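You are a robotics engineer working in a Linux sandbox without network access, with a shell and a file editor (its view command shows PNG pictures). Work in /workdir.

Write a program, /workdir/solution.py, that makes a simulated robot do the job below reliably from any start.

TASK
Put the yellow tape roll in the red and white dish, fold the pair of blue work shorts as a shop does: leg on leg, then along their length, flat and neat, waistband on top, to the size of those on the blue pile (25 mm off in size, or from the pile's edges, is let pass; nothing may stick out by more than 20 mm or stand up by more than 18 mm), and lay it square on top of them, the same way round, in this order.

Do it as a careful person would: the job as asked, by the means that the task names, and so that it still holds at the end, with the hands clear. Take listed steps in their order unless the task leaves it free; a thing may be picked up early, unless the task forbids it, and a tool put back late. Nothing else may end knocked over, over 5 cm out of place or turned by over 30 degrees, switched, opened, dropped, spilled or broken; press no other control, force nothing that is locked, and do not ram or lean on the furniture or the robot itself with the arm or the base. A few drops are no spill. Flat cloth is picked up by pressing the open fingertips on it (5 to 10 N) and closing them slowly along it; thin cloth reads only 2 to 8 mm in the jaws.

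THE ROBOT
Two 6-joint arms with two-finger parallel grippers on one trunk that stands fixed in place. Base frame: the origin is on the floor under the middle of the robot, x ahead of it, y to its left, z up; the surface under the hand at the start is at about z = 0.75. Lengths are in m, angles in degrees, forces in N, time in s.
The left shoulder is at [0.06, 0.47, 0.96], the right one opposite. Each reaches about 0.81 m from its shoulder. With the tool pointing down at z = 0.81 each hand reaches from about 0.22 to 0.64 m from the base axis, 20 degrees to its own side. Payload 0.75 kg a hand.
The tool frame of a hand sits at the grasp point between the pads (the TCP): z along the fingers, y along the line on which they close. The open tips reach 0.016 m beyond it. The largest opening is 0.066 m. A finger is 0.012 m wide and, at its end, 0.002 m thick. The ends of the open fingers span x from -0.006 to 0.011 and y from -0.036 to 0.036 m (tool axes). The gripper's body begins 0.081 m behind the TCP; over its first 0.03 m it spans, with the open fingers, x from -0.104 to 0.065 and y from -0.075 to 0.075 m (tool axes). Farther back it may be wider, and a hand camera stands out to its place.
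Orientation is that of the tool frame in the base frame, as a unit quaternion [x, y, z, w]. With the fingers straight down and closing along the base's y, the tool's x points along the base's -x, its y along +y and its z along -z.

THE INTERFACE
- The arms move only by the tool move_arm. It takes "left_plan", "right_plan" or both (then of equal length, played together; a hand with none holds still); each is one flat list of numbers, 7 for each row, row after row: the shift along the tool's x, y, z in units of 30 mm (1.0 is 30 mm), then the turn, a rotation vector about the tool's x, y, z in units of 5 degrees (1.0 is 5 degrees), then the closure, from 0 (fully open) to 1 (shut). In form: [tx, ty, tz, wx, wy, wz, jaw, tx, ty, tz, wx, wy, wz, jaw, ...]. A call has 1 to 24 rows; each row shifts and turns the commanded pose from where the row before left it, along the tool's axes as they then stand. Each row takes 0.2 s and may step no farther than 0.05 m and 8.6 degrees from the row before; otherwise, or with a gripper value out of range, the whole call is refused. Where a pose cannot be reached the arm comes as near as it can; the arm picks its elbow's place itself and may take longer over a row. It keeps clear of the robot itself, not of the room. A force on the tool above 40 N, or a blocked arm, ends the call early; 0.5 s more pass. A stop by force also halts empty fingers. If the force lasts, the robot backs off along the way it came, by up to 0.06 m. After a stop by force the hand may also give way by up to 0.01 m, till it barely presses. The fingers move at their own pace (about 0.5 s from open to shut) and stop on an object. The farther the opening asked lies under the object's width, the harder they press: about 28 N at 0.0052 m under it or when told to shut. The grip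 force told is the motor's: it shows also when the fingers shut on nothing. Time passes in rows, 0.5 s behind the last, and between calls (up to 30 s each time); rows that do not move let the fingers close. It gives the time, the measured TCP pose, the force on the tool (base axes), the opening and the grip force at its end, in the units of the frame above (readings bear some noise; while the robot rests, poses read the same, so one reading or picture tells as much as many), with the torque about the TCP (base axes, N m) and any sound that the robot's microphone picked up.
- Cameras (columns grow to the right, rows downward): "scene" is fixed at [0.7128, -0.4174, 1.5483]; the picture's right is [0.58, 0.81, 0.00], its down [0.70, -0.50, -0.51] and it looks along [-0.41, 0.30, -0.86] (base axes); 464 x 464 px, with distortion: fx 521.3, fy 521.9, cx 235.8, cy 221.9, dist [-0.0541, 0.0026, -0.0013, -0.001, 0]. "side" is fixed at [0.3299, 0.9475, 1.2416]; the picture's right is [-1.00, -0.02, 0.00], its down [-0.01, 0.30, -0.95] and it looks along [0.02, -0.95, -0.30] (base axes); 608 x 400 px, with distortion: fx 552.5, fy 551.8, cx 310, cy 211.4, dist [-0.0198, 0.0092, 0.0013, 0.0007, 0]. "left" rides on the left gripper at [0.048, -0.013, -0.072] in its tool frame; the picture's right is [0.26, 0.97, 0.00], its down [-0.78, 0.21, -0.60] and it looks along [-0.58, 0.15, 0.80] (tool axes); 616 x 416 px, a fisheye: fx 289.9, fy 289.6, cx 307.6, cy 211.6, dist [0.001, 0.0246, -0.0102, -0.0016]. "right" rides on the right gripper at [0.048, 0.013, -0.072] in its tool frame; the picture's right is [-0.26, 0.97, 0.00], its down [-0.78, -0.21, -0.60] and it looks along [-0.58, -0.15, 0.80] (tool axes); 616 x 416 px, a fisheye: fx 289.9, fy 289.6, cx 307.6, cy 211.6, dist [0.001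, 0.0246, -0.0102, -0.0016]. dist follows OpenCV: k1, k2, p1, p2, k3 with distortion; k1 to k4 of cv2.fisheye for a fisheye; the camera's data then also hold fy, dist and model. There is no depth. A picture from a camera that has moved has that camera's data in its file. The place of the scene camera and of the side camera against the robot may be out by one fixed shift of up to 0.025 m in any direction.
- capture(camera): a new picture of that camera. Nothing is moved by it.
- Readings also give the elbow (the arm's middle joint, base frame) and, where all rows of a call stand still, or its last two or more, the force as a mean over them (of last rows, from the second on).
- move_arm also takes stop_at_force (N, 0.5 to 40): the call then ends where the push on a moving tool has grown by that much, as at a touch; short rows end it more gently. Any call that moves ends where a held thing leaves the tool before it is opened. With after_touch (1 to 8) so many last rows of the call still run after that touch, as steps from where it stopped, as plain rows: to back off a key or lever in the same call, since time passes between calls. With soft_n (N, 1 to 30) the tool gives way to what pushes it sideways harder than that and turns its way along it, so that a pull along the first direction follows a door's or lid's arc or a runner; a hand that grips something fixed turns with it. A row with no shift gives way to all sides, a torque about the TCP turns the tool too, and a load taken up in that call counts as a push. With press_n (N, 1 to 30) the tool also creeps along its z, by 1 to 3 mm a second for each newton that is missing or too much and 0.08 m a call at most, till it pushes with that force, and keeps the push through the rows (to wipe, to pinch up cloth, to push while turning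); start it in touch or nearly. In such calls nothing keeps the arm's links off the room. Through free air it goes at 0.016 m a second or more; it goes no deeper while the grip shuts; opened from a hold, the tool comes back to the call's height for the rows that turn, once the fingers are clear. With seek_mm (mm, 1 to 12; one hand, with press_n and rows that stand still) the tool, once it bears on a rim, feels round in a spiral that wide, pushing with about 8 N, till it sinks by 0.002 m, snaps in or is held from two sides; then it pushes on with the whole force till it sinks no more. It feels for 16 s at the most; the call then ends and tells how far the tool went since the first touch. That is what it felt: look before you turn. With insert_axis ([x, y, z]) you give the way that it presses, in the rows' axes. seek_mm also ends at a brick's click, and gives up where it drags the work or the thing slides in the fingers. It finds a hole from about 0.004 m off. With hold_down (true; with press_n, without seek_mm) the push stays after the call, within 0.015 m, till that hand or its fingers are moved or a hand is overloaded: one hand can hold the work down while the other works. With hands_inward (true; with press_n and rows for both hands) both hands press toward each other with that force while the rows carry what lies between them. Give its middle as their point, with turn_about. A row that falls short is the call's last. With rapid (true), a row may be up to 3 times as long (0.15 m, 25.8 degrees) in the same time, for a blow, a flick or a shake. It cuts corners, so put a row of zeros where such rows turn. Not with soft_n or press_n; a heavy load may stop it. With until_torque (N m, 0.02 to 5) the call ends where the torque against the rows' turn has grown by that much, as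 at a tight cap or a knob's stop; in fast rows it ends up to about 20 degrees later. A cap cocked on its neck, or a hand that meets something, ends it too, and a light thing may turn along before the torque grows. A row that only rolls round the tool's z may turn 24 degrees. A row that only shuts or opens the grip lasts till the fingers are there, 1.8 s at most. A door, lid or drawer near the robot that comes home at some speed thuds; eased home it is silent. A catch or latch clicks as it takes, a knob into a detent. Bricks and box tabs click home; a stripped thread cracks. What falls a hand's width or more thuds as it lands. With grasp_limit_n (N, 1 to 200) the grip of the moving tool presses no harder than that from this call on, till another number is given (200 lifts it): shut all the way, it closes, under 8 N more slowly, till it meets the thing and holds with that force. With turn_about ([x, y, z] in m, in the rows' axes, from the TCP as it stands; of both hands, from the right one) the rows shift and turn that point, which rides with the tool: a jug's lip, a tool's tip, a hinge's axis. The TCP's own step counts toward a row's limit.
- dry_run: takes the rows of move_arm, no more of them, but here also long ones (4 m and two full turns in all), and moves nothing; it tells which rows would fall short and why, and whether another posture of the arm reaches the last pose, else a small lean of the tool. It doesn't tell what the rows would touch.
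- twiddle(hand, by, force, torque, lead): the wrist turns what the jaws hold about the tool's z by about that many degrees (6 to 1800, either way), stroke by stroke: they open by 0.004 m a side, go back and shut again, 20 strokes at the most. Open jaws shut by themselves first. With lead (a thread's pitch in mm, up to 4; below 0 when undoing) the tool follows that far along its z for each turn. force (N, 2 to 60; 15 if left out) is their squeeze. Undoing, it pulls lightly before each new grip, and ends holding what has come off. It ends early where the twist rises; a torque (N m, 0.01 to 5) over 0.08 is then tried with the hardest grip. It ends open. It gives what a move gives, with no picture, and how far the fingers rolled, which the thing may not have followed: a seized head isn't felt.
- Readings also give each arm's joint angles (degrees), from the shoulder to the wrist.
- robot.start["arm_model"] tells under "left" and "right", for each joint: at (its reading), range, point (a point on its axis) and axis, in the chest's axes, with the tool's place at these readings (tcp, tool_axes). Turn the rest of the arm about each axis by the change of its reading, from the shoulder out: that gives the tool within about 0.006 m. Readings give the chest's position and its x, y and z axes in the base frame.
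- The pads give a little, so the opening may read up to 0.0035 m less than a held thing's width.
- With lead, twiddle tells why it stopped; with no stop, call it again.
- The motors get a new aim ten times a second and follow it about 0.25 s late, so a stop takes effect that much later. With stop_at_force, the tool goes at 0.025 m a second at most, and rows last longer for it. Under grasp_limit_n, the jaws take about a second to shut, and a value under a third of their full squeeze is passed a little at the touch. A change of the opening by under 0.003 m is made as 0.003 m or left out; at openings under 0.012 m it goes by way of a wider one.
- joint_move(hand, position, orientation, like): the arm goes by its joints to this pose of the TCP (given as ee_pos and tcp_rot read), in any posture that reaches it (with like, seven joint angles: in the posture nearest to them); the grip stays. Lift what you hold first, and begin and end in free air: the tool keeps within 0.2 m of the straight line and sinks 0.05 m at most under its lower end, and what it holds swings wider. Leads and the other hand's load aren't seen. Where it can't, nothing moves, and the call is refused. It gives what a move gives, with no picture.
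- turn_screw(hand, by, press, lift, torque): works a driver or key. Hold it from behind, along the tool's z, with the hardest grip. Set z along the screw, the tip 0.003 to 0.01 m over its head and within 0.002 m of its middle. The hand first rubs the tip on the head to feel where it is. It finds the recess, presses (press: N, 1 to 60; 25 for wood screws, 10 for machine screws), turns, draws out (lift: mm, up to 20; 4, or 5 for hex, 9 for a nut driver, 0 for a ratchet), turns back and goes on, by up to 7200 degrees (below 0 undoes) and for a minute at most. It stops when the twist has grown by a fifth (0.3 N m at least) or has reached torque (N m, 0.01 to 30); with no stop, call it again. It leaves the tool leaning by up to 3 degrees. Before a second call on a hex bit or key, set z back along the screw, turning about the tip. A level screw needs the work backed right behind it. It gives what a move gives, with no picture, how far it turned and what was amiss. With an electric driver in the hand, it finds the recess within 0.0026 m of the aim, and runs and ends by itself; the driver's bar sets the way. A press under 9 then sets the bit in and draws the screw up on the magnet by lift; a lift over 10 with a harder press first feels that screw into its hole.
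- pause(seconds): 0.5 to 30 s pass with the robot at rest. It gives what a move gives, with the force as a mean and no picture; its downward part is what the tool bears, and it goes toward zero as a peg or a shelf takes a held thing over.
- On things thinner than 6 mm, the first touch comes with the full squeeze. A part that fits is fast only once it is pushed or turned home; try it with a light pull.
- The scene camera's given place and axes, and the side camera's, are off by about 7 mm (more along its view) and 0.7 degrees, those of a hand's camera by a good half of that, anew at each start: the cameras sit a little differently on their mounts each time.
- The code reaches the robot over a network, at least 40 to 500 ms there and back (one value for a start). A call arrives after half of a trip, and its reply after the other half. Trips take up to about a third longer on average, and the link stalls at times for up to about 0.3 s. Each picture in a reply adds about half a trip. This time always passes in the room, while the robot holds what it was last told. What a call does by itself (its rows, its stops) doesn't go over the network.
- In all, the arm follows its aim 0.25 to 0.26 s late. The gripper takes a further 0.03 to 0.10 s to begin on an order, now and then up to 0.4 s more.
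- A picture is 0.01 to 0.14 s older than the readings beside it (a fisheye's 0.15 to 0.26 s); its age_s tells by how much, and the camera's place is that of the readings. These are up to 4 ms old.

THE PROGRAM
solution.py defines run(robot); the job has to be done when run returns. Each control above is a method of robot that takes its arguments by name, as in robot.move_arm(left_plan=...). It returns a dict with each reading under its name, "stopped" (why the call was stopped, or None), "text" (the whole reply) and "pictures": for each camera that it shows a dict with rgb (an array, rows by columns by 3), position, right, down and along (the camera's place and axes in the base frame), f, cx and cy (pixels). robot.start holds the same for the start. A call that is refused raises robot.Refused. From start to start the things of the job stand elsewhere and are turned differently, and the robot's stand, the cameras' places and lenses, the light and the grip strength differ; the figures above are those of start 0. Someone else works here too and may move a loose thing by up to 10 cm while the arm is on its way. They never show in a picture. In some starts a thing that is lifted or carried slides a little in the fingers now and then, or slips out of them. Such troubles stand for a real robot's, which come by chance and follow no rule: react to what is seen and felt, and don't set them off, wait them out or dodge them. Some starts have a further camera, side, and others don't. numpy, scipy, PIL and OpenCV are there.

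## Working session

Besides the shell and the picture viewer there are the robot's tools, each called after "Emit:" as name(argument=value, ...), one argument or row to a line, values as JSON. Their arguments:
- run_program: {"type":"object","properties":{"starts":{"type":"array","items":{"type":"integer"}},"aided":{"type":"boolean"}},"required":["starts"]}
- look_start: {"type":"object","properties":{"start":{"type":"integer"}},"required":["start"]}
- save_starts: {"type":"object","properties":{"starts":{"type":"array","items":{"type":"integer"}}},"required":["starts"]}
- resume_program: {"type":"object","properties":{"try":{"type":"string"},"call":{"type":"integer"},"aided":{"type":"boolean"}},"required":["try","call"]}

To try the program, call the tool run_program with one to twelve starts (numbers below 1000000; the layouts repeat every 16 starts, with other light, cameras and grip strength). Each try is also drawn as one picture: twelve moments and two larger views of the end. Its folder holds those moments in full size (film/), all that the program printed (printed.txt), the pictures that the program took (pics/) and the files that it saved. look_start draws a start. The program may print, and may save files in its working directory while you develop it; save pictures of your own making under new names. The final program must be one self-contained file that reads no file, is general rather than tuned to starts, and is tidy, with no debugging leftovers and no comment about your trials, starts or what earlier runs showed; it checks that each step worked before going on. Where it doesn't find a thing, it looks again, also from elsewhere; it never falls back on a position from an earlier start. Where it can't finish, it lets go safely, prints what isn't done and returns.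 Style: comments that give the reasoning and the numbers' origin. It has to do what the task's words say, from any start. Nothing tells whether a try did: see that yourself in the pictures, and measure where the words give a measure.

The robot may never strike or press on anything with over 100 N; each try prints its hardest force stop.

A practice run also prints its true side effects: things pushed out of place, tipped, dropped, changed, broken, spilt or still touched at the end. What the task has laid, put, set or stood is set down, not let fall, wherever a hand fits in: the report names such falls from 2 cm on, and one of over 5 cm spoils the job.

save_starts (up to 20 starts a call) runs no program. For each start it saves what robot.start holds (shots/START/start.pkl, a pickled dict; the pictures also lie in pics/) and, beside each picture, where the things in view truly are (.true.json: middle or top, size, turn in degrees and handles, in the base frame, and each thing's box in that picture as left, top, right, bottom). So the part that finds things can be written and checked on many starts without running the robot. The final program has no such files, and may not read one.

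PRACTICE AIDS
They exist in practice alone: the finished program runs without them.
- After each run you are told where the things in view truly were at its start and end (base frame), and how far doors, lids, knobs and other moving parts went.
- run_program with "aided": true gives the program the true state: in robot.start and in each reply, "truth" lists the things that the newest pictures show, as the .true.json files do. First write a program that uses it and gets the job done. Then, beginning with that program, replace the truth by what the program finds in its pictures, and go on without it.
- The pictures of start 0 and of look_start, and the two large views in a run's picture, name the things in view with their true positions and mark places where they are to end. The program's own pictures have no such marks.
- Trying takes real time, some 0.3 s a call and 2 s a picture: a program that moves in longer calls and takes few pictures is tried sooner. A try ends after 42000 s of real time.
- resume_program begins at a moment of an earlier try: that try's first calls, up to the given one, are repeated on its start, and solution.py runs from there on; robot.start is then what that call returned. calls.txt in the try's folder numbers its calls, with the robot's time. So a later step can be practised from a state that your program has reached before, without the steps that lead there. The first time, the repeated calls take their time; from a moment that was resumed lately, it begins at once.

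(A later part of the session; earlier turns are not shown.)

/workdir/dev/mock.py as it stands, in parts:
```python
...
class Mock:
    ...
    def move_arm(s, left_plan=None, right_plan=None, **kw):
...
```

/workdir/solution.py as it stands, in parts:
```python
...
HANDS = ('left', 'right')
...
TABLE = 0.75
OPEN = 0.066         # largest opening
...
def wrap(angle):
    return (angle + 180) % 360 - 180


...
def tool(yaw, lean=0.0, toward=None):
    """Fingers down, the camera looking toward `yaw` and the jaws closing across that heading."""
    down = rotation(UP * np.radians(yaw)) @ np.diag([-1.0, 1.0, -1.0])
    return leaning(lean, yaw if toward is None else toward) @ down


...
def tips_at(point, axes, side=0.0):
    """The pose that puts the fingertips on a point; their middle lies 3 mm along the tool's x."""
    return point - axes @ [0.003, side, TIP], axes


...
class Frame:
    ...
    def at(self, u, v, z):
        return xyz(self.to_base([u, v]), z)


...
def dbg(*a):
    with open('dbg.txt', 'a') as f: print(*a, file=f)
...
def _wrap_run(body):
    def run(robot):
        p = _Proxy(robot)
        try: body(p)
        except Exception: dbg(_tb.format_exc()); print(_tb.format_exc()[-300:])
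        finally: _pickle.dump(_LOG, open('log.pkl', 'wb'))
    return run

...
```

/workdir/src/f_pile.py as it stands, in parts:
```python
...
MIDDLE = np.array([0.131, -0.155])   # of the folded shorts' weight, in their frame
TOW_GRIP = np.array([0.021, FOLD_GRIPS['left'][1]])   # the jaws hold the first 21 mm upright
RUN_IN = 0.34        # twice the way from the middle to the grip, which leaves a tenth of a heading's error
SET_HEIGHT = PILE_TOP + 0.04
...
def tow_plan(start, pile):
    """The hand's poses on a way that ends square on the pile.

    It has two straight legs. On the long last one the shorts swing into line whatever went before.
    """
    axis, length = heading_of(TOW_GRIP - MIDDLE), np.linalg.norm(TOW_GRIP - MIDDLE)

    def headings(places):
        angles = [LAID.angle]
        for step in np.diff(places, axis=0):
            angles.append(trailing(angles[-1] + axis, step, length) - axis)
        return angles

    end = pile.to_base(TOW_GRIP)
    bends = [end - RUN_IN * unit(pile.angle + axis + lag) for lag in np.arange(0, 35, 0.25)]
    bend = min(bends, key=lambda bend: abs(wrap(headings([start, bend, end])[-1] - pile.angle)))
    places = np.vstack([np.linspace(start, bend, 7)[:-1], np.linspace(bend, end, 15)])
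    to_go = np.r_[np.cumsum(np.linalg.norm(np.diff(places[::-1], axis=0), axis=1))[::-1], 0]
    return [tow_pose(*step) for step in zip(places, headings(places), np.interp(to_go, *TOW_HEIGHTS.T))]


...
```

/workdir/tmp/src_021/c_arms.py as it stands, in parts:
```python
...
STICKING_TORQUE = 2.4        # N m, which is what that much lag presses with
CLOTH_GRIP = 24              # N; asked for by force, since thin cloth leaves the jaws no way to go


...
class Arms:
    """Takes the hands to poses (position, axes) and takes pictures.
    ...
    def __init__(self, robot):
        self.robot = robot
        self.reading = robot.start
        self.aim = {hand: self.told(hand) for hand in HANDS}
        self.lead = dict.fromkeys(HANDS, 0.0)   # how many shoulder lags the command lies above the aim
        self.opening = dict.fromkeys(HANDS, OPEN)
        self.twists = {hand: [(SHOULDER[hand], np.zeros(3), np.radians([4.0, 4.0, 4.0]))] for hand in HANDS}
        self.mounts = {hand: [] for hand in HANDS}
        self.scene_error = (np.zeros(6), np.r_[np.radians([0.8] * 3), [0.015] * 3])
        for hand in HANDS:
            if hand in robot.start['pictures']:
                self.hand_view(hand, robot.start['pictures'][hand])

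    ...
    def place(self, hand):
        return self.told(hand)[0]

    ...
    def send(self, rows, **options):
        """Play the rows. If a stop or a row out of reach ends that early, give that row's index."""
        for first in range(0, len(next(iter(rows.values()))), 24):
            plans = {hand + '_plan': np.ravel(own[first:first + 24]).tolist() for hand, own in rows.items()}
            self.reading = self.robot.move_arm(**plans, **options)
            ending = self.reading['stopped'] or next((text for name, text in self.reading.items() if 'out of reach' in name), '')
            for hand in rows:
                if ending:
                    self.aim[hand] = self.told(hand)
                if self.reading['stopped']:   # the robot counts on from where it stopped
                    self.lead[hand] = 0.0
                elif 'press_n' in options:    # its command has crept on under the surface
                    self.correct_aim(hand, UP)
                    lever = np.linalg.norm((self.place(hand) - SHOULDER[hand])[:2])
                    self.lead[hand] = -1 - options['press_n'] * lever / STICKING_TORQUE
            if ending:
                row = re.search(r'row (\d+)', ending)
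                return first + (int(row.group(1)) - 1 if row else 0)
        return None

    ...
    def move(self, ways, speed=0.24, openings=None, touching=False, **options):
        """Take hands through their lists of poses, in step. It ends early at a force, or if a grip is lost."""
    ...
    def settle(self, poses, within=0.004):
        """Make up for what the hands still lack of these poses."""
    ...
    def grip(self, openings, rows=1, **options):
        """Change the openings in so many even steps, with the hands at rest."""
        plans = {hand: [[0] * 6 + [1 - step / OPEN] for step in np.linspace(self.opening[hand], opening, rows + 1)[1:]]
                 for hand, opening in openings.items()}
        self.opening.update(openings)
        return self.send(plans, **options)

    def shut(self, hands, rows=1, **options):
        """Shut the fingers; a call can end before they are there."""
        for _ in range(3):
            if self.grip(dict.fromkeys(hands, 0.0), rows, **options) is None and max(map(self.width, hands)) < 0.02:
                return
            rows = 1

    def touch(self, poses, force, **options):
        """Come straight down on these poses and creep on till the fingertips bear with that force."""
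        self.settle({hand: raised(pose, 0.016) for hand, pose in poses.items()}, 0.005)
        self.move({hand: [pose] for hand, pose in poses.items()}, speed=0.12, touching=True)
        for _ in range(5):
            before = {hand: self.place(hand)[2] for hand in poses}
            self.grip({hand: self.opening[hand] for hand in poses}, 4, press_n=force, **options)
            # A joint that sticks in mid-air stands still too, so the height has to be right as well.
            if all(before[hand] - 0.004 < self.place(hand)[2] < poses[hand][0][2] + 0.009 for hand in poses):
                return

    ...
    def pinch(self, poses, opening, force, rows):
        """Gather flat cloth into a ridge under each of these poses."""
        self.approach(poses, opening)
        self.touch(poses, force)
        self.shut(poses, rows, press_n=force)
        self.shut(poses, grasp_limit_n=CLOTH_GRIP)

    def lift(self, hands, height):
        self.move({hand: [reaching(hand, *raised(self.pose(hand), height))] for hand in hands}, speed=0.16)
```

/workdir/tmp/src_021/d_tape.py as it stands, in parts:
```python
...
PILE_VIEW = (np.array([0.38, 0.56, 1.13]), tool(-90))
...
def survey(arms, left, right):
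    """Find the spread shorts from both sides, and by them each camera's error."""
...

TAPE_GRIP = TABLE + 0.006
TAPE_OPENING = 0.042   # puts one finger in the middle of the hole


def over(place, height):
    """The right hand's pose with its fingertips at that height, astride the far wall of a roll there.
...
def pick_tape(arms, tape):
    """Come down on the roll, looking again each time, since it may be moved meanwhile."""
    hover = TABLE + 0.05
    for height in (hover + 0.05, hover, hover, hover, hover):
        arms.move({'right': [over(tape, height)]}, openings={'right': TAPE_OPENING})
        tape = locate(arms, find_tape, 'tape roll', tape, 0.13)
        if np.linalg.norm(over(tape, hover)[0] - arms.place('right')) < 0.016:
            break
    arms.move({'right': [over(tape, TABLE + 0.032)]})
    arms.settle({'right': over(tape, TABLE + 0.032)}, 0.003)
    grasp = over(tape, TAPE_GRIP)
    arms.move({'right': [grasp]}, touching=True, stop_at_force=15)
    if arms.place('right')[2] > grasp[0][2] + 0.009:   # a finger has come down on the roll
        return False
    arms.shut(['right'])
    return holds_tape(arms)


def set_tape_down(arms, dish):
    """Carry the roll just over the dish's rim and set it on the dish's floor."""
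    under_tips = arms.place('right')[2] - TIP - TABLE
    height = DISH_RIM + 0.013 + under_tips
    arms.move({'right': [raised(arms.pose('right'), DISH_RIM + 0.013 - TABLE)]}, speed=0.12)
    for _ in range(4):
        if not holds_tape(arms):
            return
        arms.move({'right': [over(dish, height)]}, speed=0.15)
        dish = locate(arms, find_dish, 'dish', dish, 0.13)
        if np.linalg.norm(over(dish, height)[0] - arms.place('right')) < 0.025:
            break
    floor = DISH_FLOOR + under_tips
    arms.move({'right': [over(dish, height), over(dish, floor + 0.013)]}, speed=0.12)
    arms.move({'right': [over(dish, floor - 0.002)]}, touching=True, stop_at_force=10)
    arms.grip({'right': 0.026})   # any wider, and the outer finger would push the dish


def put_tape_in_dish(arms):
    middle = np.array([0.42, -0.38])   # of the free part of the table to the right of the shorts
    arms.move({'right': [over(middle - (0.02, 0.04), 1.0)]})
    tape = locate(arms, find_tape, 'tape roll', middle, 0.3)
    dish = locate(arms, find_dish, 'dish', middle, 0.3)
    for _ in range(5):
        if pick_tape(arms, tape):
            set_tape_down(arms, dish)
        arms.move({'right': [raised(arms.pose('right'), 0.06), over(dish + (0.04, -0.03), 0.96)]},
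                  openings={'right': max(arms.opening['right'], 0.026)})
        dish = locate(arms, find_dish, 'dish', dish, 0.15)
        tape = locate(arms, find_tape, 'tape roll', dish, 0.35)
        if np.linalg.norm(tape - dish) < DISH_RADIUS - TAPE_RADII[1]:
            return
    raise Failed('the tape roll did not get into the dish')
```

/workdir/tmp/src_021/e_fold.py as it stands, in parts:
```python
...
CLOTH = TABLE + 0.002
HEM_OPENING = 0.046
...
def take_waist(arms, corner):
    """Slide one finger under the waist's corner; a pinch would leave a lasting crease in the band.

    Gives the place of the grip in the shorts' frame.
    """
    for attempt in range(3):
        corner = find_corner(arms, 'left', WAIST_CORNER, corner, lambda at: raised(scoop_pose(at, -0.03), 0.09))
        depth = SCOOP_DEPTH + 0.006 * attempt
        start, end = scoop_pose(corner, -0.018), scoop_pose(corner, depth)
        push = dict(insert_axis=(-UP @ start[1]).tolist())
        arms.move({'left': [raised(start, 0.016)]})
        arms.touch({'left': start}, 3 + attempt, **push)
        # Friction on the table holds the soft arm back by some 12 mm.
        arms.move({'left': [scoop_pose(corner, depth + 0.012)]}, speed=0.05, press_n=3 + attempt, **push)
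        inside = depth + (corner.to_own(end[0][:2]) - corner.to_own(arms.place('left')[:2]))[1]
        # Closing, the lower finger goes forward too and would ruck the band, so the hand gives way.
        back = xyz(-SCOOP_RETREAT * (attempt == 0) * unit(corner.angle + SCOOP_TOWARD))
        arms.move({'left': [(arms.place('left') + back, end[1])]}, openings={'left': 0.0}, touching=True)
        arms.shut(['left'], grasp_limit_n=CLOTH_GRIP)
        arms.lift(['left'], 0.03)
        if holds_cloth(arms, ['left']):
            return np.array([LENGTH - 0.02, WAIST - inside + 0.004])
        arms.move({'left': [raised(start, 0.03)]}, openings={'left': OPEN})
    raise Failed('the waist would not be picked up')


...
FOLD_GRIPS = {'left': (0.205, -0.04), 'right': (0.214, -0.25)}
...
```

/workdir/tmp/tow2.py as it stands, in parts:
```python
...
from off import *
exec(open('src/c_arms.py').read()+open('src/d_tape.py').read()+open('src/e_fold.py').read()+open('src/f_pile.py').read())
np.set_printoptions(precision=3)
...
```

View /workdir/tmp/m74.png

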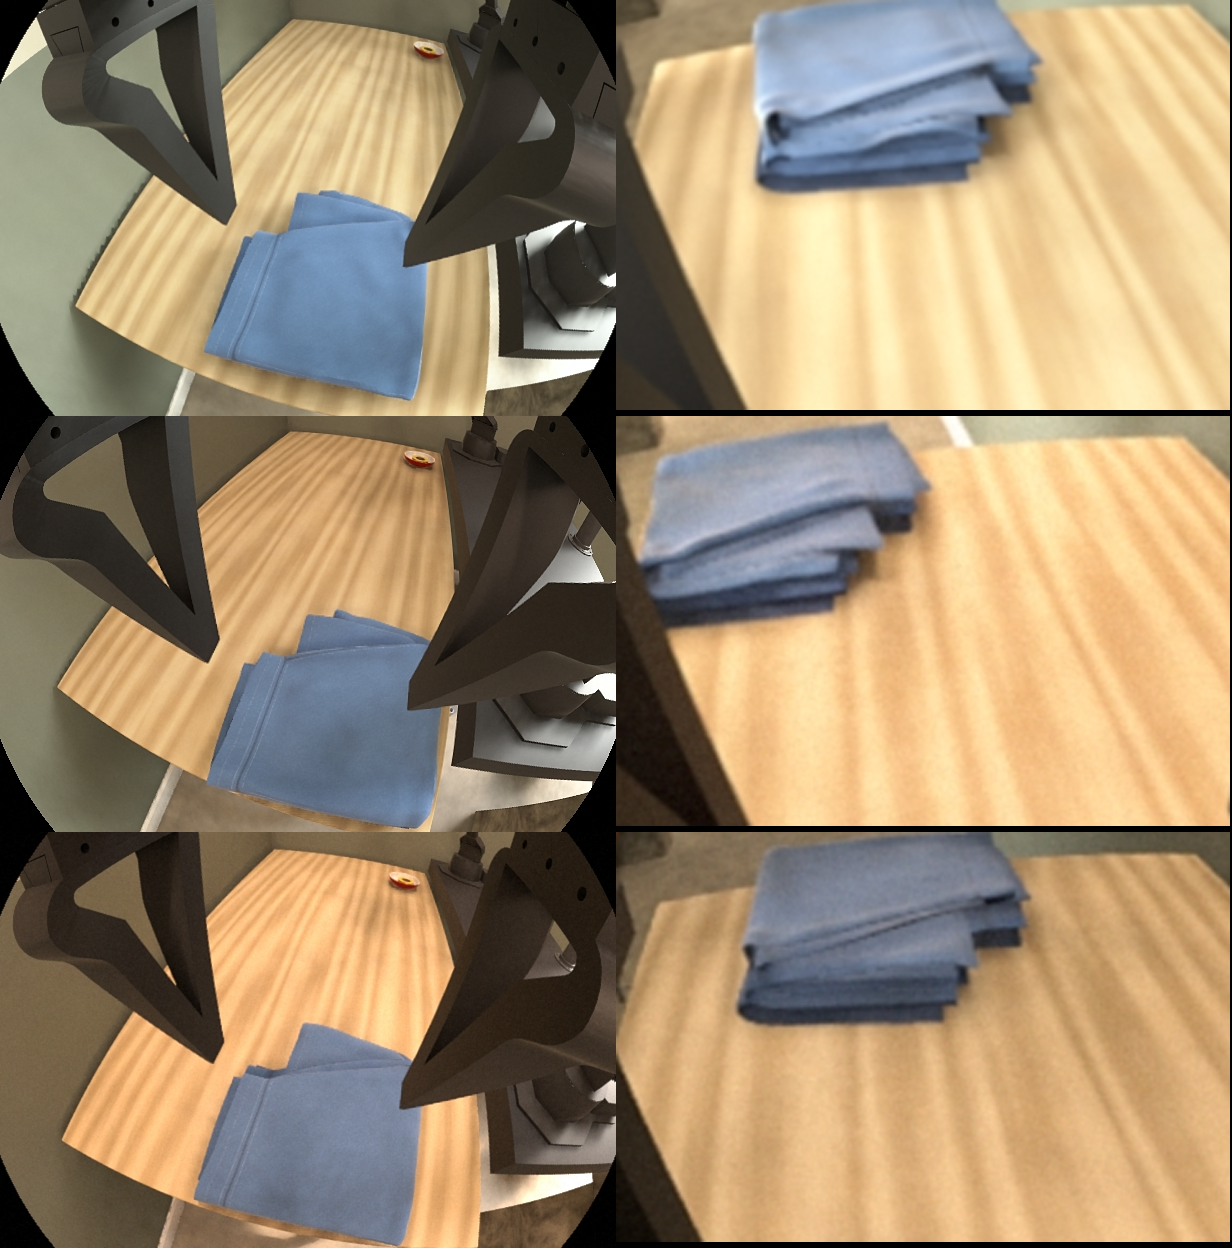

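```bash
cd /workdir; python3 tmp/fin.py 021 2>/dev/null | cut -c1-230; grep -n "PATS" -A2 tmp/src_021/f_pile.py | head -5
```

```text
== 55  pile moved [-12, 9] 2.0 fit err [-6, 0] 1.0 
   ext [[203, -308, 3], [262, 8, 8], [4, -7, 19], [5, -291, 3]] hemL,R [166, -326, 5] [203, -308, 3] waistR,L [275, -175, 3] [264, -181, 14] neck [263, 5, 16]
    releas 21/35, find_s 20/27, placed 18/41, pat 18/29, pat 19/29, pat 14/29
== 56  pile moved [0, 0] 0.0 fit err [11, -2] -1.1 
   ext [[285, -16, 3], [8, -14, 6], [-2, -281, 18], [213, -308, -1]] hemL,R [173, -326, -9] [213, -308, -1] waistR,L [295, -201, 2] [273, -211, 11] neck [284, -19, 11]
    releas 25/33, find_s 21/26, placed 17/41, pat 17/41, pat 17/40, pat 17/26, pat 12/26, pat 11/24
== 58  pile moved [-1, 1] 0.0 fit err [2, 0] 0.2 
   ext [[217, -302, -7], [276, -1, 4], [11, 3, 13], [19, -282, -2]] hemL,R [187, -314, 3] [217, -302, -7] waistR,L [281, -200, 4] [267, -190, 18] neck [276, -1, 4]
    releas 21/43, find_s 20/43, placed 17/31, pat 18/29, pat 18/28, pat 18/25
== 59  pile moved [0, 0] 0.0 fit err [1, 1] -0.2 
   ext [[265, -11, 6], [-1, -5, 18], [-13, -273, 8], [220, -291, 0]] hemL,R [172, -313, 1] [220, -291, 0] waistR,L [267, -208, 5] [258, -198, 17] neck [265, -11, 6]
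    releas 17/43, find_s 16/43, placed 17/33, pat 18/27, pat 19/26, pat 19/27, pat 19/24, pat 17/24, pat 17/23
== 60  pile moved [-29, 18] 5.0 fit err [4, 0] -0.3 
   ext [[205, -298, 7], [287, 3, 11], [11, -2, 9], [7, -289, -1]] hemL,R [165, -322, -6] [205, -298, 7] waistR,L [286, -180, 2] [278, -200, 10] neck [286, -5, 16]
    releas 19/30, find_s 18/24, placed 11/36, pat 12/27, pat 13/27, pat 13/26, pat 12/26, pat 10/26, pat 10/21
== 61  pile moved [-1, 1] 0.0 fit err [0, 0] 0.4 
   ext [[218, -289, 6], [270, -9, 9], [-1, -12, 8], [-7, -274, 18]] hemL,R [185, -313, 1] [218, -289, 6] waistR,L [271, -192, 4] [260, -213, 13] neck [272, -17, 15]
    releas 25/42, find_s 24/42, placed 15/37, pat 15/31, pat 16/31, pat 15/30, pat 16/26, pat 13/26
== 62  pile moved [0, 0] 0.0 fit err [0, 34] 0.1 
   ext [[230, -276, 7], [234, 37, -22], [5, 22, 3], [21, -280, -1]] hemL,R [180, -320, 1] [230, -276, 7] waistR,L [261, -122, 3] [256, -155, 9] neck [236, 33, -12]
    releas 20/37, find_s 16/26, placed 12/35, pat 12/25, pat 13/25, pat 13/24, pat 13/23, pat 9/23
== 63  pile moved [-14, 8] 3.0 fit err [0, 3] -0.1 
   ext [[166, -332, 3], [289, -21, 18], [17, -4, 9], [6, -297, 4]] hemL,R [166, -332, 3] [201, -299, 8] waistR,L [280, -197, 2] [273, -223, 7] neck [287, -30, 23]
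    releas 22/37, find_s 9/25, placed 8/33, pat 8/26, pat 9/26, pat 7/26, pat 7/23
== 64  pile moved [-18, 10] 3.0 fit err [0, 1] 0.0 
   ext [[204, -304, 8], [263, 20, 11], [6, -1, 27], [1, -283, 2]] hemL,R [162, -321, -9] [204, -304, 8] waistR,L [280, -165, 3] [270, -173, 12] neck [263, 20, 11]
    releas 18/37, find_s 18/25, placed 13/42, pat 14/30, pat 14/29, pat 14/27, pat 12/27
== 65  pile moved [-57, 30] 11.0 fit err [8, -5] -0.4 
   ext [[247, -331, -12], [351, -79, -7], [83, -22, 14], [33, -287, 15]] hemL,R [209, -353, -16] [247, -331, -12] waistR,L [317, -261, -16] [305, -268, -2] neck [354, -82, 1]
    releas 22/39, find_s 17/36, placed -2/34, pat -2/32, pat -2/29
== 66  pile moved [-3, 2] 1.0 fit err [13, -3] 0.6 
   ext [[217, -297, -1], [278, 18, 11], [6, 3, 9], [22, -270, 9]] hemL,R [193, -288, 1] [217, -297, -1] waistR,L [293, -176, 3] [269, -170, 17] neck [278, 18, 11]
    releas 20/52, find_s 17/49, placed 17/36, pat 17/35, pat 16/33, pat 17/32
== 73  pile moved [0, 0] 0.0 fit err [-1, -5] 0.0 
   ext [[199, -306, 7], [269, 1, 9], [5, 2, 16], [-12, -266, 16]] hemL,R [171, -305, 1] [199, -306, 7] waistR,L [279, -193, 5] [261, -193, 15] neck [269, 1, 9]
    releas 24/46, find_s 23/46, placed 21/38, pat 21/25, pat 22/25, pat 21/26, pat 22/26, pat 15/25, pat 15/24
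12:PATS = ((0.022, -0.05, 0, 0.06, 0.005), (0.018, -0.045, 0, 0.026, 0.005), (0.018, -0.14, 0, 0.06, 0.005),
13-        (0.018, -0.235, 0, 0.06, 0.004), (0.248, -0.182, -90, 0.026, 0.0), (0.255, -0.032, 0, 0.04, 0.0))
14-
--
103:    for where in PATS:
```

```bash
cd /workdir; cp -r src tmp/src_027; python3 - <<'E'
import re
def sub(f,a,b):
    s=open(f).read(); assert s.count(a)==1,(f,a,s.count(a)); open(f,'w').write(s.replace(a,b))
c='src/c_arms.py'
sub(c,"CLOTH_GRIP = 24              # N; asked for by force, since thin cloth leaves the jaws no way to go\n","CLOTH_GRIP = 24              # N, ten times the shorts' weight\n")
sub(c,"        self.opening = dict.fromkeys(HANDS, OPEN)\n","        self.opening = dict.fromkeys(HANDS, OPEN)\n        self.strength = 0.0                     # the hardest grip so far, which is that on the tape roll\n")
sub(c,"            self.reading = self.robot.move_arm(**plans, **options)\n","            self.reading = self.robot.move_arm(**plans, **options)\n            self.strength = max(self.strength, *(self.reading[hand + '_grip_force'] for hand in HANDS))\n")
sub(c,"    def touch(self, poses, force, **options):",'''    def clamp(self, hands):
        """Cloth gives way after the first touch and the grip goes slack, unless that is asked for by force.

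        A force only counts if it is less than the fingers' full strength.
        """
        self.shut(hands, grasp_limit_n=min(CLOTH_GRIP, 0.8 * self.strength))

    def touch(self, poses, force, **options):''')
sub(c,"        self.shut(poses, grasp_limit_n=CLOTH_GRIP)\n","        self.clamp(poses)\n")
sub('src/e_fold.py',"        arms.shut(['left'], grasp_limit_n=CLOTH_GRIP)\n","        arms.clamp(['left'])\n")
d='src/d_tape.py'
sub(d,"""TAPE_GRIP = TABLE + 0.006
TAPE_OPENING = 0.042   # puts one finger in the middle of the hole
""","""TAPE_GRIP = TABLE + 0.008   # the fingertips' height, a little under the middle of the roll
TAPE_OPENING = 0.042        # puts one finger in the middle of the hole
TAPE_RELEASE = 0.021        # 3.5 mm on each side of the roll's wall
""")
sub(d,"""    if arms.place('right')[2] > grasp[0][2] + 0.009:   # a finger has come down on the roll
        return False
""","""    too_high = arms.place('right')[2] - grasp[0][2]
    if too_high > 0.007:   # a finger has come down on the roll
        return False
    if too_high < -0.003:   # tips so low would meet the dish before the roll does
        arms.settle({'right': grasp}, 0.003)
""")
sub(d,"""    arms.grip({'right': 0.026})   # any wider, and the outer finger would push the dish
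""","""    # The dish's wall rises right beside the roll, so the hand gives way as the outer finger opens.
    arms.move({'right': [over(dish - (0.003, 0), floor + 0.003)]}, openings={'right': TAPE_RELEASE}, touching=True)
""")
sub(d,"max(arms.opening['right'], 0.026)","max(arms.opening['right'], TAPE_RELEASE)")
f='src/f_pile.py'
sub(f,"TOW_GRIP = np.array([0.021, FOLD_GRIPS['left'][1]])   # the jaws hold the first 21 mm upright\n","TOW_GRIP = np.array([0.022, -0.044])   # the left hand's place in that frame; the jaws hold the first 22 mm upright\nSWING = 3            # lifted over the pile's corner, the shorts swing this much farther than a trailer would\n")
sub(f,"key=lambda bend: abs(wrap(headings([start, bend, end])[-1] - pile.angle)))","key=lambda bend: abs(wrap(headings([start, bend, end])[-1] + SWING - pile.angle)))")
sub(f,"np.arange(0, 35, 0.25)","np.arange(-10, 35, 0.25)")
sub(f,"""        (0.018, -0.235, 0, 0.06, 0.004), (0.248, -0.182, -90, 0.026, 0.0), (0.255, -0.032, 0, 0.04, 0.0))""","""        (0.018, -0.235, 0, 0.06, 0.004), (0.016, -0.235, 0, 0.026, 0.004),
        (0.248, -0.182, -90, 0.026, 0.0), (0.255, -0.032, 0, 0.04, 0.0))""")
E
cat > dev/g7.py <<'E'
def _body(robot):
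    arms = Arms(robot)
    shorts = survey(arms, PILE_VIEW[0], (0.38, -0.36, 1.1))
    put_tape_in_dish(arms)
    dbg('== strength', arms.strength)
    for u, v, opening in ((0.06, -0.2, HEM_OPENING), (0.2, -0.12, OPEN)):
        pose = tips_at(shorts.at(u, v, CLOTH), tool(90))
        arms.pinch({'right': pose}, opening, 7, 2)
        arms.lift(['right'], 0.03)
        arms.grip({'right': opening})
        arms.lift(['right'], 0.05)
run = _wrap_run(_body)
E
cat dev/build.sh; dev/build.sh dev/g7.py; python3 -c "import ast;ast.parse(open('solution.py').read())"; sed -n 1,60p dev/mock.py
```

```text
#!/bin/bash
# build.sh [variant file]: final program, or practice build with the hook and a variant
cd /workdir
for f in src/*.py; do cat $f; echo; done | cat -s > /tmp/_s.py
python - <<P
import re
s=''.join(open(f).read().rstrip('\n')+'\n\n\n' for f in sorted(__import__('glob').glob('src/*.py'))).rstrip('\n')+'\n'
if '$1': s+=open('dev/hook.py').read()+open('$1').read()
open('solution.py','w').write(s)
P
"""kinematic stand-in: catches exceptions, refused rows, unreachable poses and body clashes before a slow try"""
import sys, pickle, json, os, importlib.util, numpy as np
from scipy.spatial.transform import Rotation as Rot
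SH = {'left': np.array([0.06, 0.47, 0.96]), 'right': np.array([0.06, -0.47, 0.96])}
def joints(h, p, R):
    w = p - 0.2 * R[:, 2] - SH[h]; d = np.linalg.norm(w); az = np.arctan2(w[1], w[0]); r = np.hypot(w[0], w[1])
    if d > 0.605: return d, None
    a = np.arccos(np.clip((0.306**2 + d * d - 0.09) / (2 * 0.306 * d), -1, 1)); el = np.arctan2(w[2], r) + a
    e = 0.306 * np.array([np.cos(el) * np.cos(az), np.cos(el) * np.sin(az), np.sin(el)])
    f = (w - e) / 0.3; side = np.array([-np.sin(az), np.cos(az), 0]); z = R[:, 2]
    pitch = np.degrees(np.arccos(np.clip(f @ z, -1, 1))); ax = np.cross(f, z); ax /= np.linalg.norm(ax) + 1e-9
    r4 = np.degrees(np.arctan2(np.cross(side, ax) @ f, side @ ax)); r6 = np.degrees(np.arctan2(np.cross(ax, R[:, 1]) @ z, ax @ R[:, 1]))
    return d, (np.degrees(az), 90 - np.degrees(el), r4, pitch, r6)
BODY = np.array([[x, y, z] for x, ys, z in ((-0.104, 0.02, -0.081), (-0.02, 0.075, -0.081), (0.03, 0.075, -0.081), (0.065, 0.04, -0.081), (0.065, 0.04, -0.11), (0.03, 0.075, -0.11), (-0.03, 0.075, -0.11), (0.03, 0.04, -0.2), (-0.03, 0.04, -0.2)) for y in (-ys, ys)])
PILES = [(0.358,0.531,-88),(0.389,0.516,-90),(0.372,0.513,-86),(0.395,0.512,-87),(0.386,0.521,-89),(0.364,0.53,-84),(0.373,0.54,-89),(0.353,0.547,-89),(0.421,0.521,-91),(0.49,0.539,-89),(0.463,0.52,-90),(0.454,0.536,-94)]
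W = {}; SKIP = ('send', 'path', 'go', 'go2', 'fix', 'still', 'press', 'pinch', 'move', 'settle', 'grip', 'shut', 'move_arm')
class Refused(Exception): pass
class Mock:
    Refused = Refused
    def __init__(s, k):
        s.start = pickle.load(open(f'/workdir/shots/{k}/start.pkl', 'rb')); s.r = {a: b for a, b in s.start.items() if a not in ('pictures', 'arm_model')}
        T = {}
        for f in sorted(os.listdir(f'/workdir/shots/{k}/pics')):
            if f.endswith('true.json'):
                for o in json.load(open(f'/workdir/shots/{k}/pics/' + f))['things']: T[o['name']] = o
        s.T = list(T.values()); s.start['truth'] = s.T; s.n = 0; s.k = k; s.tape = np.array(T['yellow tape roll']['centre'][:2]); s.dish = np.array(T['red and white dish']['centre'][:2])
        s.P = {h: (np.array(s.r[h + '_ee_pos']), Rot.from_quat(s.r[h + '_tcp_rot']).as_matrix()) for h in SH}
    def move_arm(s, left_plan=None, right_plan=None, **kw):
        s.n += 1; plans = {h: np.array(p).reshape(-1, 7) for h, p in (('left', left_plan), ('right', right_plan)) if p is not None}
        ns = {len(p) for p in plans.values()}; assert len(ns) == 1 and 1 <= max(ns) <= 24, ns
        warn = {}
        for i in range(max(ns)):
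            for h, rows in plans.items():
                row = rows[i]; p, R = s.P[h]; k = 3 if kw.get('rapid') else 1
                assert np.linalg.norm(row[:3]) * 0.03 <= 0.05 * k and 0 <= row[6] <= 1, row
                assert np.linalg.norm(row[3:6]) * 5 <= (24 if np.abs(row[:5]).max() < 1e-9 else 8.6 * k), row
                p = p + R @ row[:3] * 0.03; R = R @ Rot.from_rotvec(np.radians(row[3:6] * 5)).as_matrix(); s.P[h] = (p, R)
                d, q = joints(h, p, R)
                if d > 0.597: warn[h + ' reach'] = max(warn.get(h + ' reach', 0), round(d, 3))
                if q and q[3] > 124: warn[h + ' pitch'] = round(q[3])
                if q and q[3] < 8: warn[h + ' singular'] = round(q[3])
                if q and abs(q[4]) > 168: warn[h + ' roll'] = round(q[4])
                B = p + BODY @ R.T
                if ((B[:, 0] < 0.185) & (B[:, 2] < 0.838)).any() or (p[0] < 0.19 and p[2] < 0.85): warn[h + ' platform'] = np.round(p, 3)
                if (B[:, 2] < 0.765).any(): warn[h + ' table'] = np.round(p, 3)
                st_ = [f.name for f in __import__('traceback').extract_stack()]
                s.r[h + '_gripper_width'] = max(0.066 * (1 - row[6]), 0.013 if 'put_tape_in_dish' in st_ else 0.006); s.r[h + '_grip_force'] = 28 if row[6] > 0.95 else 0; s.r['stopped'] = None
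                if 'set_tape_down' in st_ and row[6] < 0.9: s.tape = s.dish
            Bs = [s.P[h][0] + BODY @ s.P[h][1].T for h in SH]
            dd = np.linalg.norm(Bs[0][:, None] - Bs[1][None], axis=2).min()
            if dd < 0.05: warn['hands'] = round(dd, 3)
            s.r['t'] += 0.2
        s.r['t'] += 0.7
        st = [f for f in __import__('traceback').extract_stack() if 'solution' in f.filename and f.name not in SKIP]
        for k, v in warn.items(): W.setdefault(('%s:%d' % (st[-1].name, st[-1].lineno), k), {})[s.k] = v
        for h in SH: s.r[h + '_ee_pos'] = np.round(s.P[h][0], 4).tolist(); s.r[h + '_tcp_rot'] = Rot.from_matrix(s.P[h][1]).as_quat().tolist()
        return dict(s.r, pictures={})
    def pause(s, seconds): s.r['t'] += seconds; return dict(s.r)
    def capture(s, camera):
        s.n += 1
```

Emit:
run_program(
  starts=[78,72,59,68,76,69,81,66],
  aided=true,
)

```text
start 78: the program ran to its end; ended at 51 s after 40 calls; force stops 0; side effects: none; picture: runs/028_start78/film.png
truly, at the start (base frame, m): yellow tape roll middle [0.553, -0.302, 0.759], turned -74.0 degrees; pocket dish top [0.286, -0.391, 0.758], turned -97.0 degrees; pair of blue work shorts middle [0.461, 0.02, 0.753], its own corners (two of the hem, then the upper outer ends) [[0.223, 0.337, 0.756], [0.223, -0.297, 0.756], [0.703, -0.178, 0.757], [0.702, 0.215, 0.761]], the middle of its top edge [0.703, 0.02, 0.752], 100% lying open; red and white dish middle [0.286, -0.391, 0.767], turned -97.0 degrees
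truly, at the end (base frame, m): yellow tape roll middle [0.278, -0.395, 0.767], turned -76.0 degrees; pocket dish top [0.286, -0.391, 0.758], turned -97.0 degrees; pair of blue work shorts middle [0.456, 0.021, 0.753], its own corners (two of the hem, then the upper outer ends) [[0.223, 0.338, 0.754], [0.216, -0.273, 0.761], [0.68, -0.183, 0.759], [0.699, 0.206, 0.762]], the middle of its top edge [0.694, 0.013, 0.752], 99% lying open; red and white dish middle [0.286, -0.391, 0.767], turned -97.0 degrees; folded pair of blue work shorts middle [0.489, 0.53, 0.774], turned -84.0 degrees; folded pair of blue work shorts middle [0.485, 0.524, 0.758], turned -87.0 degrees

start 72: the program ran to its end; ended at 55 s after 39 calls; force stops 0; side effects: none; picture: runs/028_start72/film.png
truly, at the start (base frame, m): yellow tape roll middle [0.447, -0.381, 0.759], turned -121.0 degrees; pocket dish top [0.267, -0.413, 0.758], turned -102.0 degrees; pair of blue work shorts middle [0.461, 0.02, 0.753], its own corners (two of the hem, then the upper outer ends) [[0.223, 0.337, 0.756], [0.223, -0.297, 0.756], [0.703, -0.178, 0.757], [0.702, 0.215, 0.761]], the middle of its top edge [0.703, 0.02, 0.752], 100% lying open; red and white dish middle [0.267, -0.413, 0.767], turned -102.0 degrees
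truly, at the end (base frame, m): yellow tape roll middle [0.264, -0.418, 0.767], turned -116.0 degrees; pocket dish top [0.267, -0.413, 0.758], turned -102.0 degrees; pair of blue work shorts middle [0.46, 0.021, 0.753], its own corners (two of the hem, then the upper outer ends) [[0.223, 0.338, 0.754], [0.222, -0.266, 0.754], [0.69, -0.183, 0.757], [0.7, 0.209, 0.76]], the middle of its top edge [0.697, 0.014, 0.752], 98% lying open; folded pair of blue work shorts middle [0.421, 0.521, 0.774], turned -91.0 degrees; red and white dish middle [0.267, -0.413, 0.767], turned -102.0 degrees; folded pair of blue work shorts middle [0.416, 0.515, 0.758], turned -94.0 degrees

start 59: the program ran to its end; ended at 84 s after 54 calls; force stops 0; side effects: none; picture: runs/028_start59/film.png
truly, at the start (base frame, m): yellow tape roll middle [0.499, -0.321, 0.759], turned -73.0 degrees; pocket dish top [0.301, -0.389, 0.758], turned -126.0 degrees; pair of blue work shorts middle [0.461, 0.02, 0.753], its own corners (two of the hem, then the upper outer ends) [[0.223, 0.337, 0.756], [0.223, -0.297, 0.756], [0.703, -0.178, 0.757], [0.702, 0.215, 0.761]], the middle of its top edge [0.703, 0.02, 0.752], 100% lying open; red and white dish middle [0.301, -0.389, 0.767], turned -126.0 degrees
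truly, at the end (base frame, m): yellow tape roll middle [0.297, -0.389, 0.767], turned -16.0 degrees; pocket dish top [0.301, -0.389, 0.758], turned -126.0 degrees; pair of blue work shorts middle [0.458, 0.021, 0.753], its own corners (two of the hem, then the upper outer ends) [[0.223, 0.338, 0.754], [0.222, -0.268, 0.757], [0.684, -0.186, 0.755], [0.7, 0.207, 0.76]], the middle of its top edge [0.693, 0.011, 0.752], 98% lying open; red and white dish middle [0.301, -0.389, 0.767], turned -126.0 degrees; folded pair of blue work shorts middle [0.454, 0.536, 0.774], turned -94.0 degrees; folded pair of blue work shorts middle [0.448, 0.53, 0.758], turned -96.0 degrees

start 68: the program ran to its end; ended at 55 s after 41 calls; force stops 0; side effects: none; picture: runs/028_start68/film.png
truly, at the start (base frame, m): yellow tape roll middle [0.529, -0.353, 0.759], turned -111.0 degrees; pocket dish top [0.298, -0.395, 0.758], turned -80.0 degrees; pair of blue work shorts middle [0.461, 0.02, 0.753], its own corners (two of the hem, then the upper outer ends) [[0.223, 0.337, 0.756], [0.223, -0.297, 0.756], [0.703, -0.178, 0.757], [0.702, 0.214, 0.761]], the middle of its top edge [0.703, 0.02, 0.752], 100% lying open; red and white dish middle [0.298, -0.395, 0.767], turned -80.0 degrees
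truly, at the end (base frame, m): yellow tape roll middle [0.291, -0.395, 0.767], turned -104.0 degrees; pocket dish top [0.298, -0.395, 0.758], turned -80.0 degrees; pair of blue work shorts middle [0.461, 0.022, 0.753], its own corners (two of the hem, then the upper outer ends) [[0.223, 0.338, 0.754], [0.224, -0.266, 0.757], [0.69, -0.183, 0.755], [0.7, 0.209, 0.76]], the middle of its top edge [0.696, 0.014, 0.752], 98% lying open; red and white dish middle [0.298, -0.395, 0.767], turned -80.0 degrees; folded pair of blue work shorts middle [0.386, 0.521, 0.774], turned -89.0 degrees; folded pair of blue work shorts middle [0.381, 0.514, 0.758], turned -91.0 degrees

start 76: the program ran to its end; ended at 60 s after 42 calls; force stops 0; side effects: none; picture: runs/028_start76/film.png
truly, at the start (base frame, m): yellow tape roll middle [0.495, -0.333, 0.759], turned -98.0 degrees; pocket dish top [0.279, -0.415, 0.758], turned -112.0 degrees; pair of blue work shorts middle [0.461, 0.02, 0.753], its own corners (two of the hem, then the upper outer ends) [[0.223, 0.337, 0.756], [0.223, -0.297, 0.756], [0.703, -0.178, 0.757], [0.702, 0.215, 0.761]], the middle of its top edge [0.703, 0.02, 0.752], 100% lying open; red and white dish middle [0.279, -0.415, 0.767], turned -112.0 degrees
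truly, at the end (base frame, m): yellow tape roll middle [0.271, -0.418, 0.767], turned -95.0 degrees; pocket dish top [0.279, -0.415, 0.758], turned -112.0 degrees; pair of blue work shorts middle [0.458, 0.021, 0.753], its own corners (two of the hem, then the upper outer ends) [[0.223, 0.338, 0.754], [0.221, -0.268, 0.756], [0.684, -0.183, 0.756], [0.699, 0.207, 0.76]], the middle of its top edge [0.693, 0.012, 0.752], 98% lying open; folded pair of blue work shorts middle [0.376, 0.515, 0.774], turned -90.0 degrees; red and white dish middle [0.279, -0.415, 0.767], turned -112.0 degrees; folded pair of blue work shorts middle [0.371, 0.509, 0.758], turned -93.0 degrees

start 69: the program ran to its end; ended at 57 s after 40 calls; force stops 0; side effects: none; picture: runs/028_start69/film.png
truly, at the start (base frame, m): yellow tape roll middle [0.545, -0.309, 0.759], turned -59.0 degrees; pocket dish top [0.271, -0.401, 0.758], turned -105.0 degrees; pair of blue work shorts middle [0.461, 0.02, 0.753], its own corners (two of the hem, then the upper outer ends) [[0.223, 0.337, 0.756], [0.223, -0.297, 0.756], [0.703, -0.178, 0.757], [0.702, 0.215, 0.761]], the middle of its top edge [0.703, 0.02, 0.752], 100% lying open; red and white dish middle [0.271, -0.401, 0.767], turned -105.0 degrees
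truly, at the end (base frame, m): yellow tape roll middle [0.263, -0.404, 0.767], turned -56.0 degrees; pocket dish top [0.271, -0.401, 0.758], turned -105.0 degrees; pair of blue work shorts middle [0.461, 0.023, 0.753], its own corners (two of the hem, then the upper outer ends) [[0.223, 0.338, 0.754], [0.229, -0.26, 0.752], [0.688, -0.182, 0.759], [0.699, 0.207, 0.762]], the middle of its top edge [0.696, 0.014, 0.752], 97% lying open; folded pair of blue work shorts middle [0.364, 0.53, 0.774], turned -84.0 degrees; red and white dish middle [0.271, -0.401, 0.767], turned -105.0 degrees; folded pair of blue work shorts middle [0.359, 0.523, 0.758], turned -86.0 degrees

start 81: the program ran to its end; ended at 54 s after 41 calls; force stops 0; side effects: none; picture: runs/028_start81/film.png
truly, at the start (base frame, m): yellow tape roll middle [0.492, -0.317, 0.759], turned -62.0 degrees; pocket dish top [0.304, -0.387, 0.758], turned -103.0 degrees; pair of blue work shorts middle [0.461, 0.02, 0.753], its own corners (two of the hem, then the upper outer ends) [[0.223, 0.337, 0.756], [0.223, -0.297, 0.756], [0.703, -0.178, 0.757], [0.702, 0.214, 0.761]], the middle of its top edge [0.703, 0.02, 0.752], 100% lying open; red and white dish middle [0.304, -0.387, 0.767], turned -103.0 degrees
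truly, at the end (base frame, m): yellow tape roll middle [0.297, -0.389, 0.767], turned -58.0 degrees; pair of blue work shorts middle [0.456, 0.02, 0.754], its own corners (two of the hem, then the upper outer ends) [[0.223, 0.338, 0.754], [0.237, -0.268, 0.752], [0.664, -0.192, 0.756], [0.696, 0.198, 0.76]], the middle of its top edge [0.682, 0.003, 0.752], 94% lying open; red and white dish middle [0.304, -0.387, 0.767], turned -103.0 degrees; folded pair of blue work shorts middle [0.389, 0.516, 0.774], turned -90.0 degrees; folded pair of blue work shorts middle [0.383, 0.51, 0.758], turned -93.0 degrees

start 66: the program ran to its end; ended at 48 s after 40 calls; force stops 0; side effects: none; picture: runs/028_start66/film.png
truly, at the start (base frame, m): yellow tape roll middle [0.426, -0.334, 0.759], turned -81.0 degrees; pocket dish top [0.293, -0.393, 0.758], turned -81.0 degrees; pair of blue work shorts middle [0.461, 0.02, 0.753], its own corners (two of the hem, then the upper outer ends) [[0.223, 0.337, 0.756], [0.223, -0.297, 0.756], [0.703, -0.178, 0.757], [0.702, 0.214, 0.761]], the middle of its top edge [0.703, 0.02, 0.752], 100% lying open; red and white dish middle [0.293, -0.393, 0.767], turned -81.0 degrees
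truly, at the end (base frame, m): yellow tape roll middle [0.284, -0.397, 0.767], turned -76.0 degrees; pair of blue work shorts middle [0.462, 0.022, 0.753], its own corners (two of the hem, then the upper outer ends) [[0.223, 0.338, 0.754], [0.229, -0.27, 0.757], [0.692, -0.182, 0.755], [0.701, 0.211, 0.76]], the middle of its top edge [0.697, 0.015, 0.752], 98% lying open; red and white dish middle [0.293, -0.393, 0.767], turned -81.0 degrees; folded pair of blue work shorts middle [0.372, 0.513, 0.774], turned -86.0 degrees; folded pair of blue work shorts middle [0.367, 0.506, 0.758], turned -88.0 degrees
```

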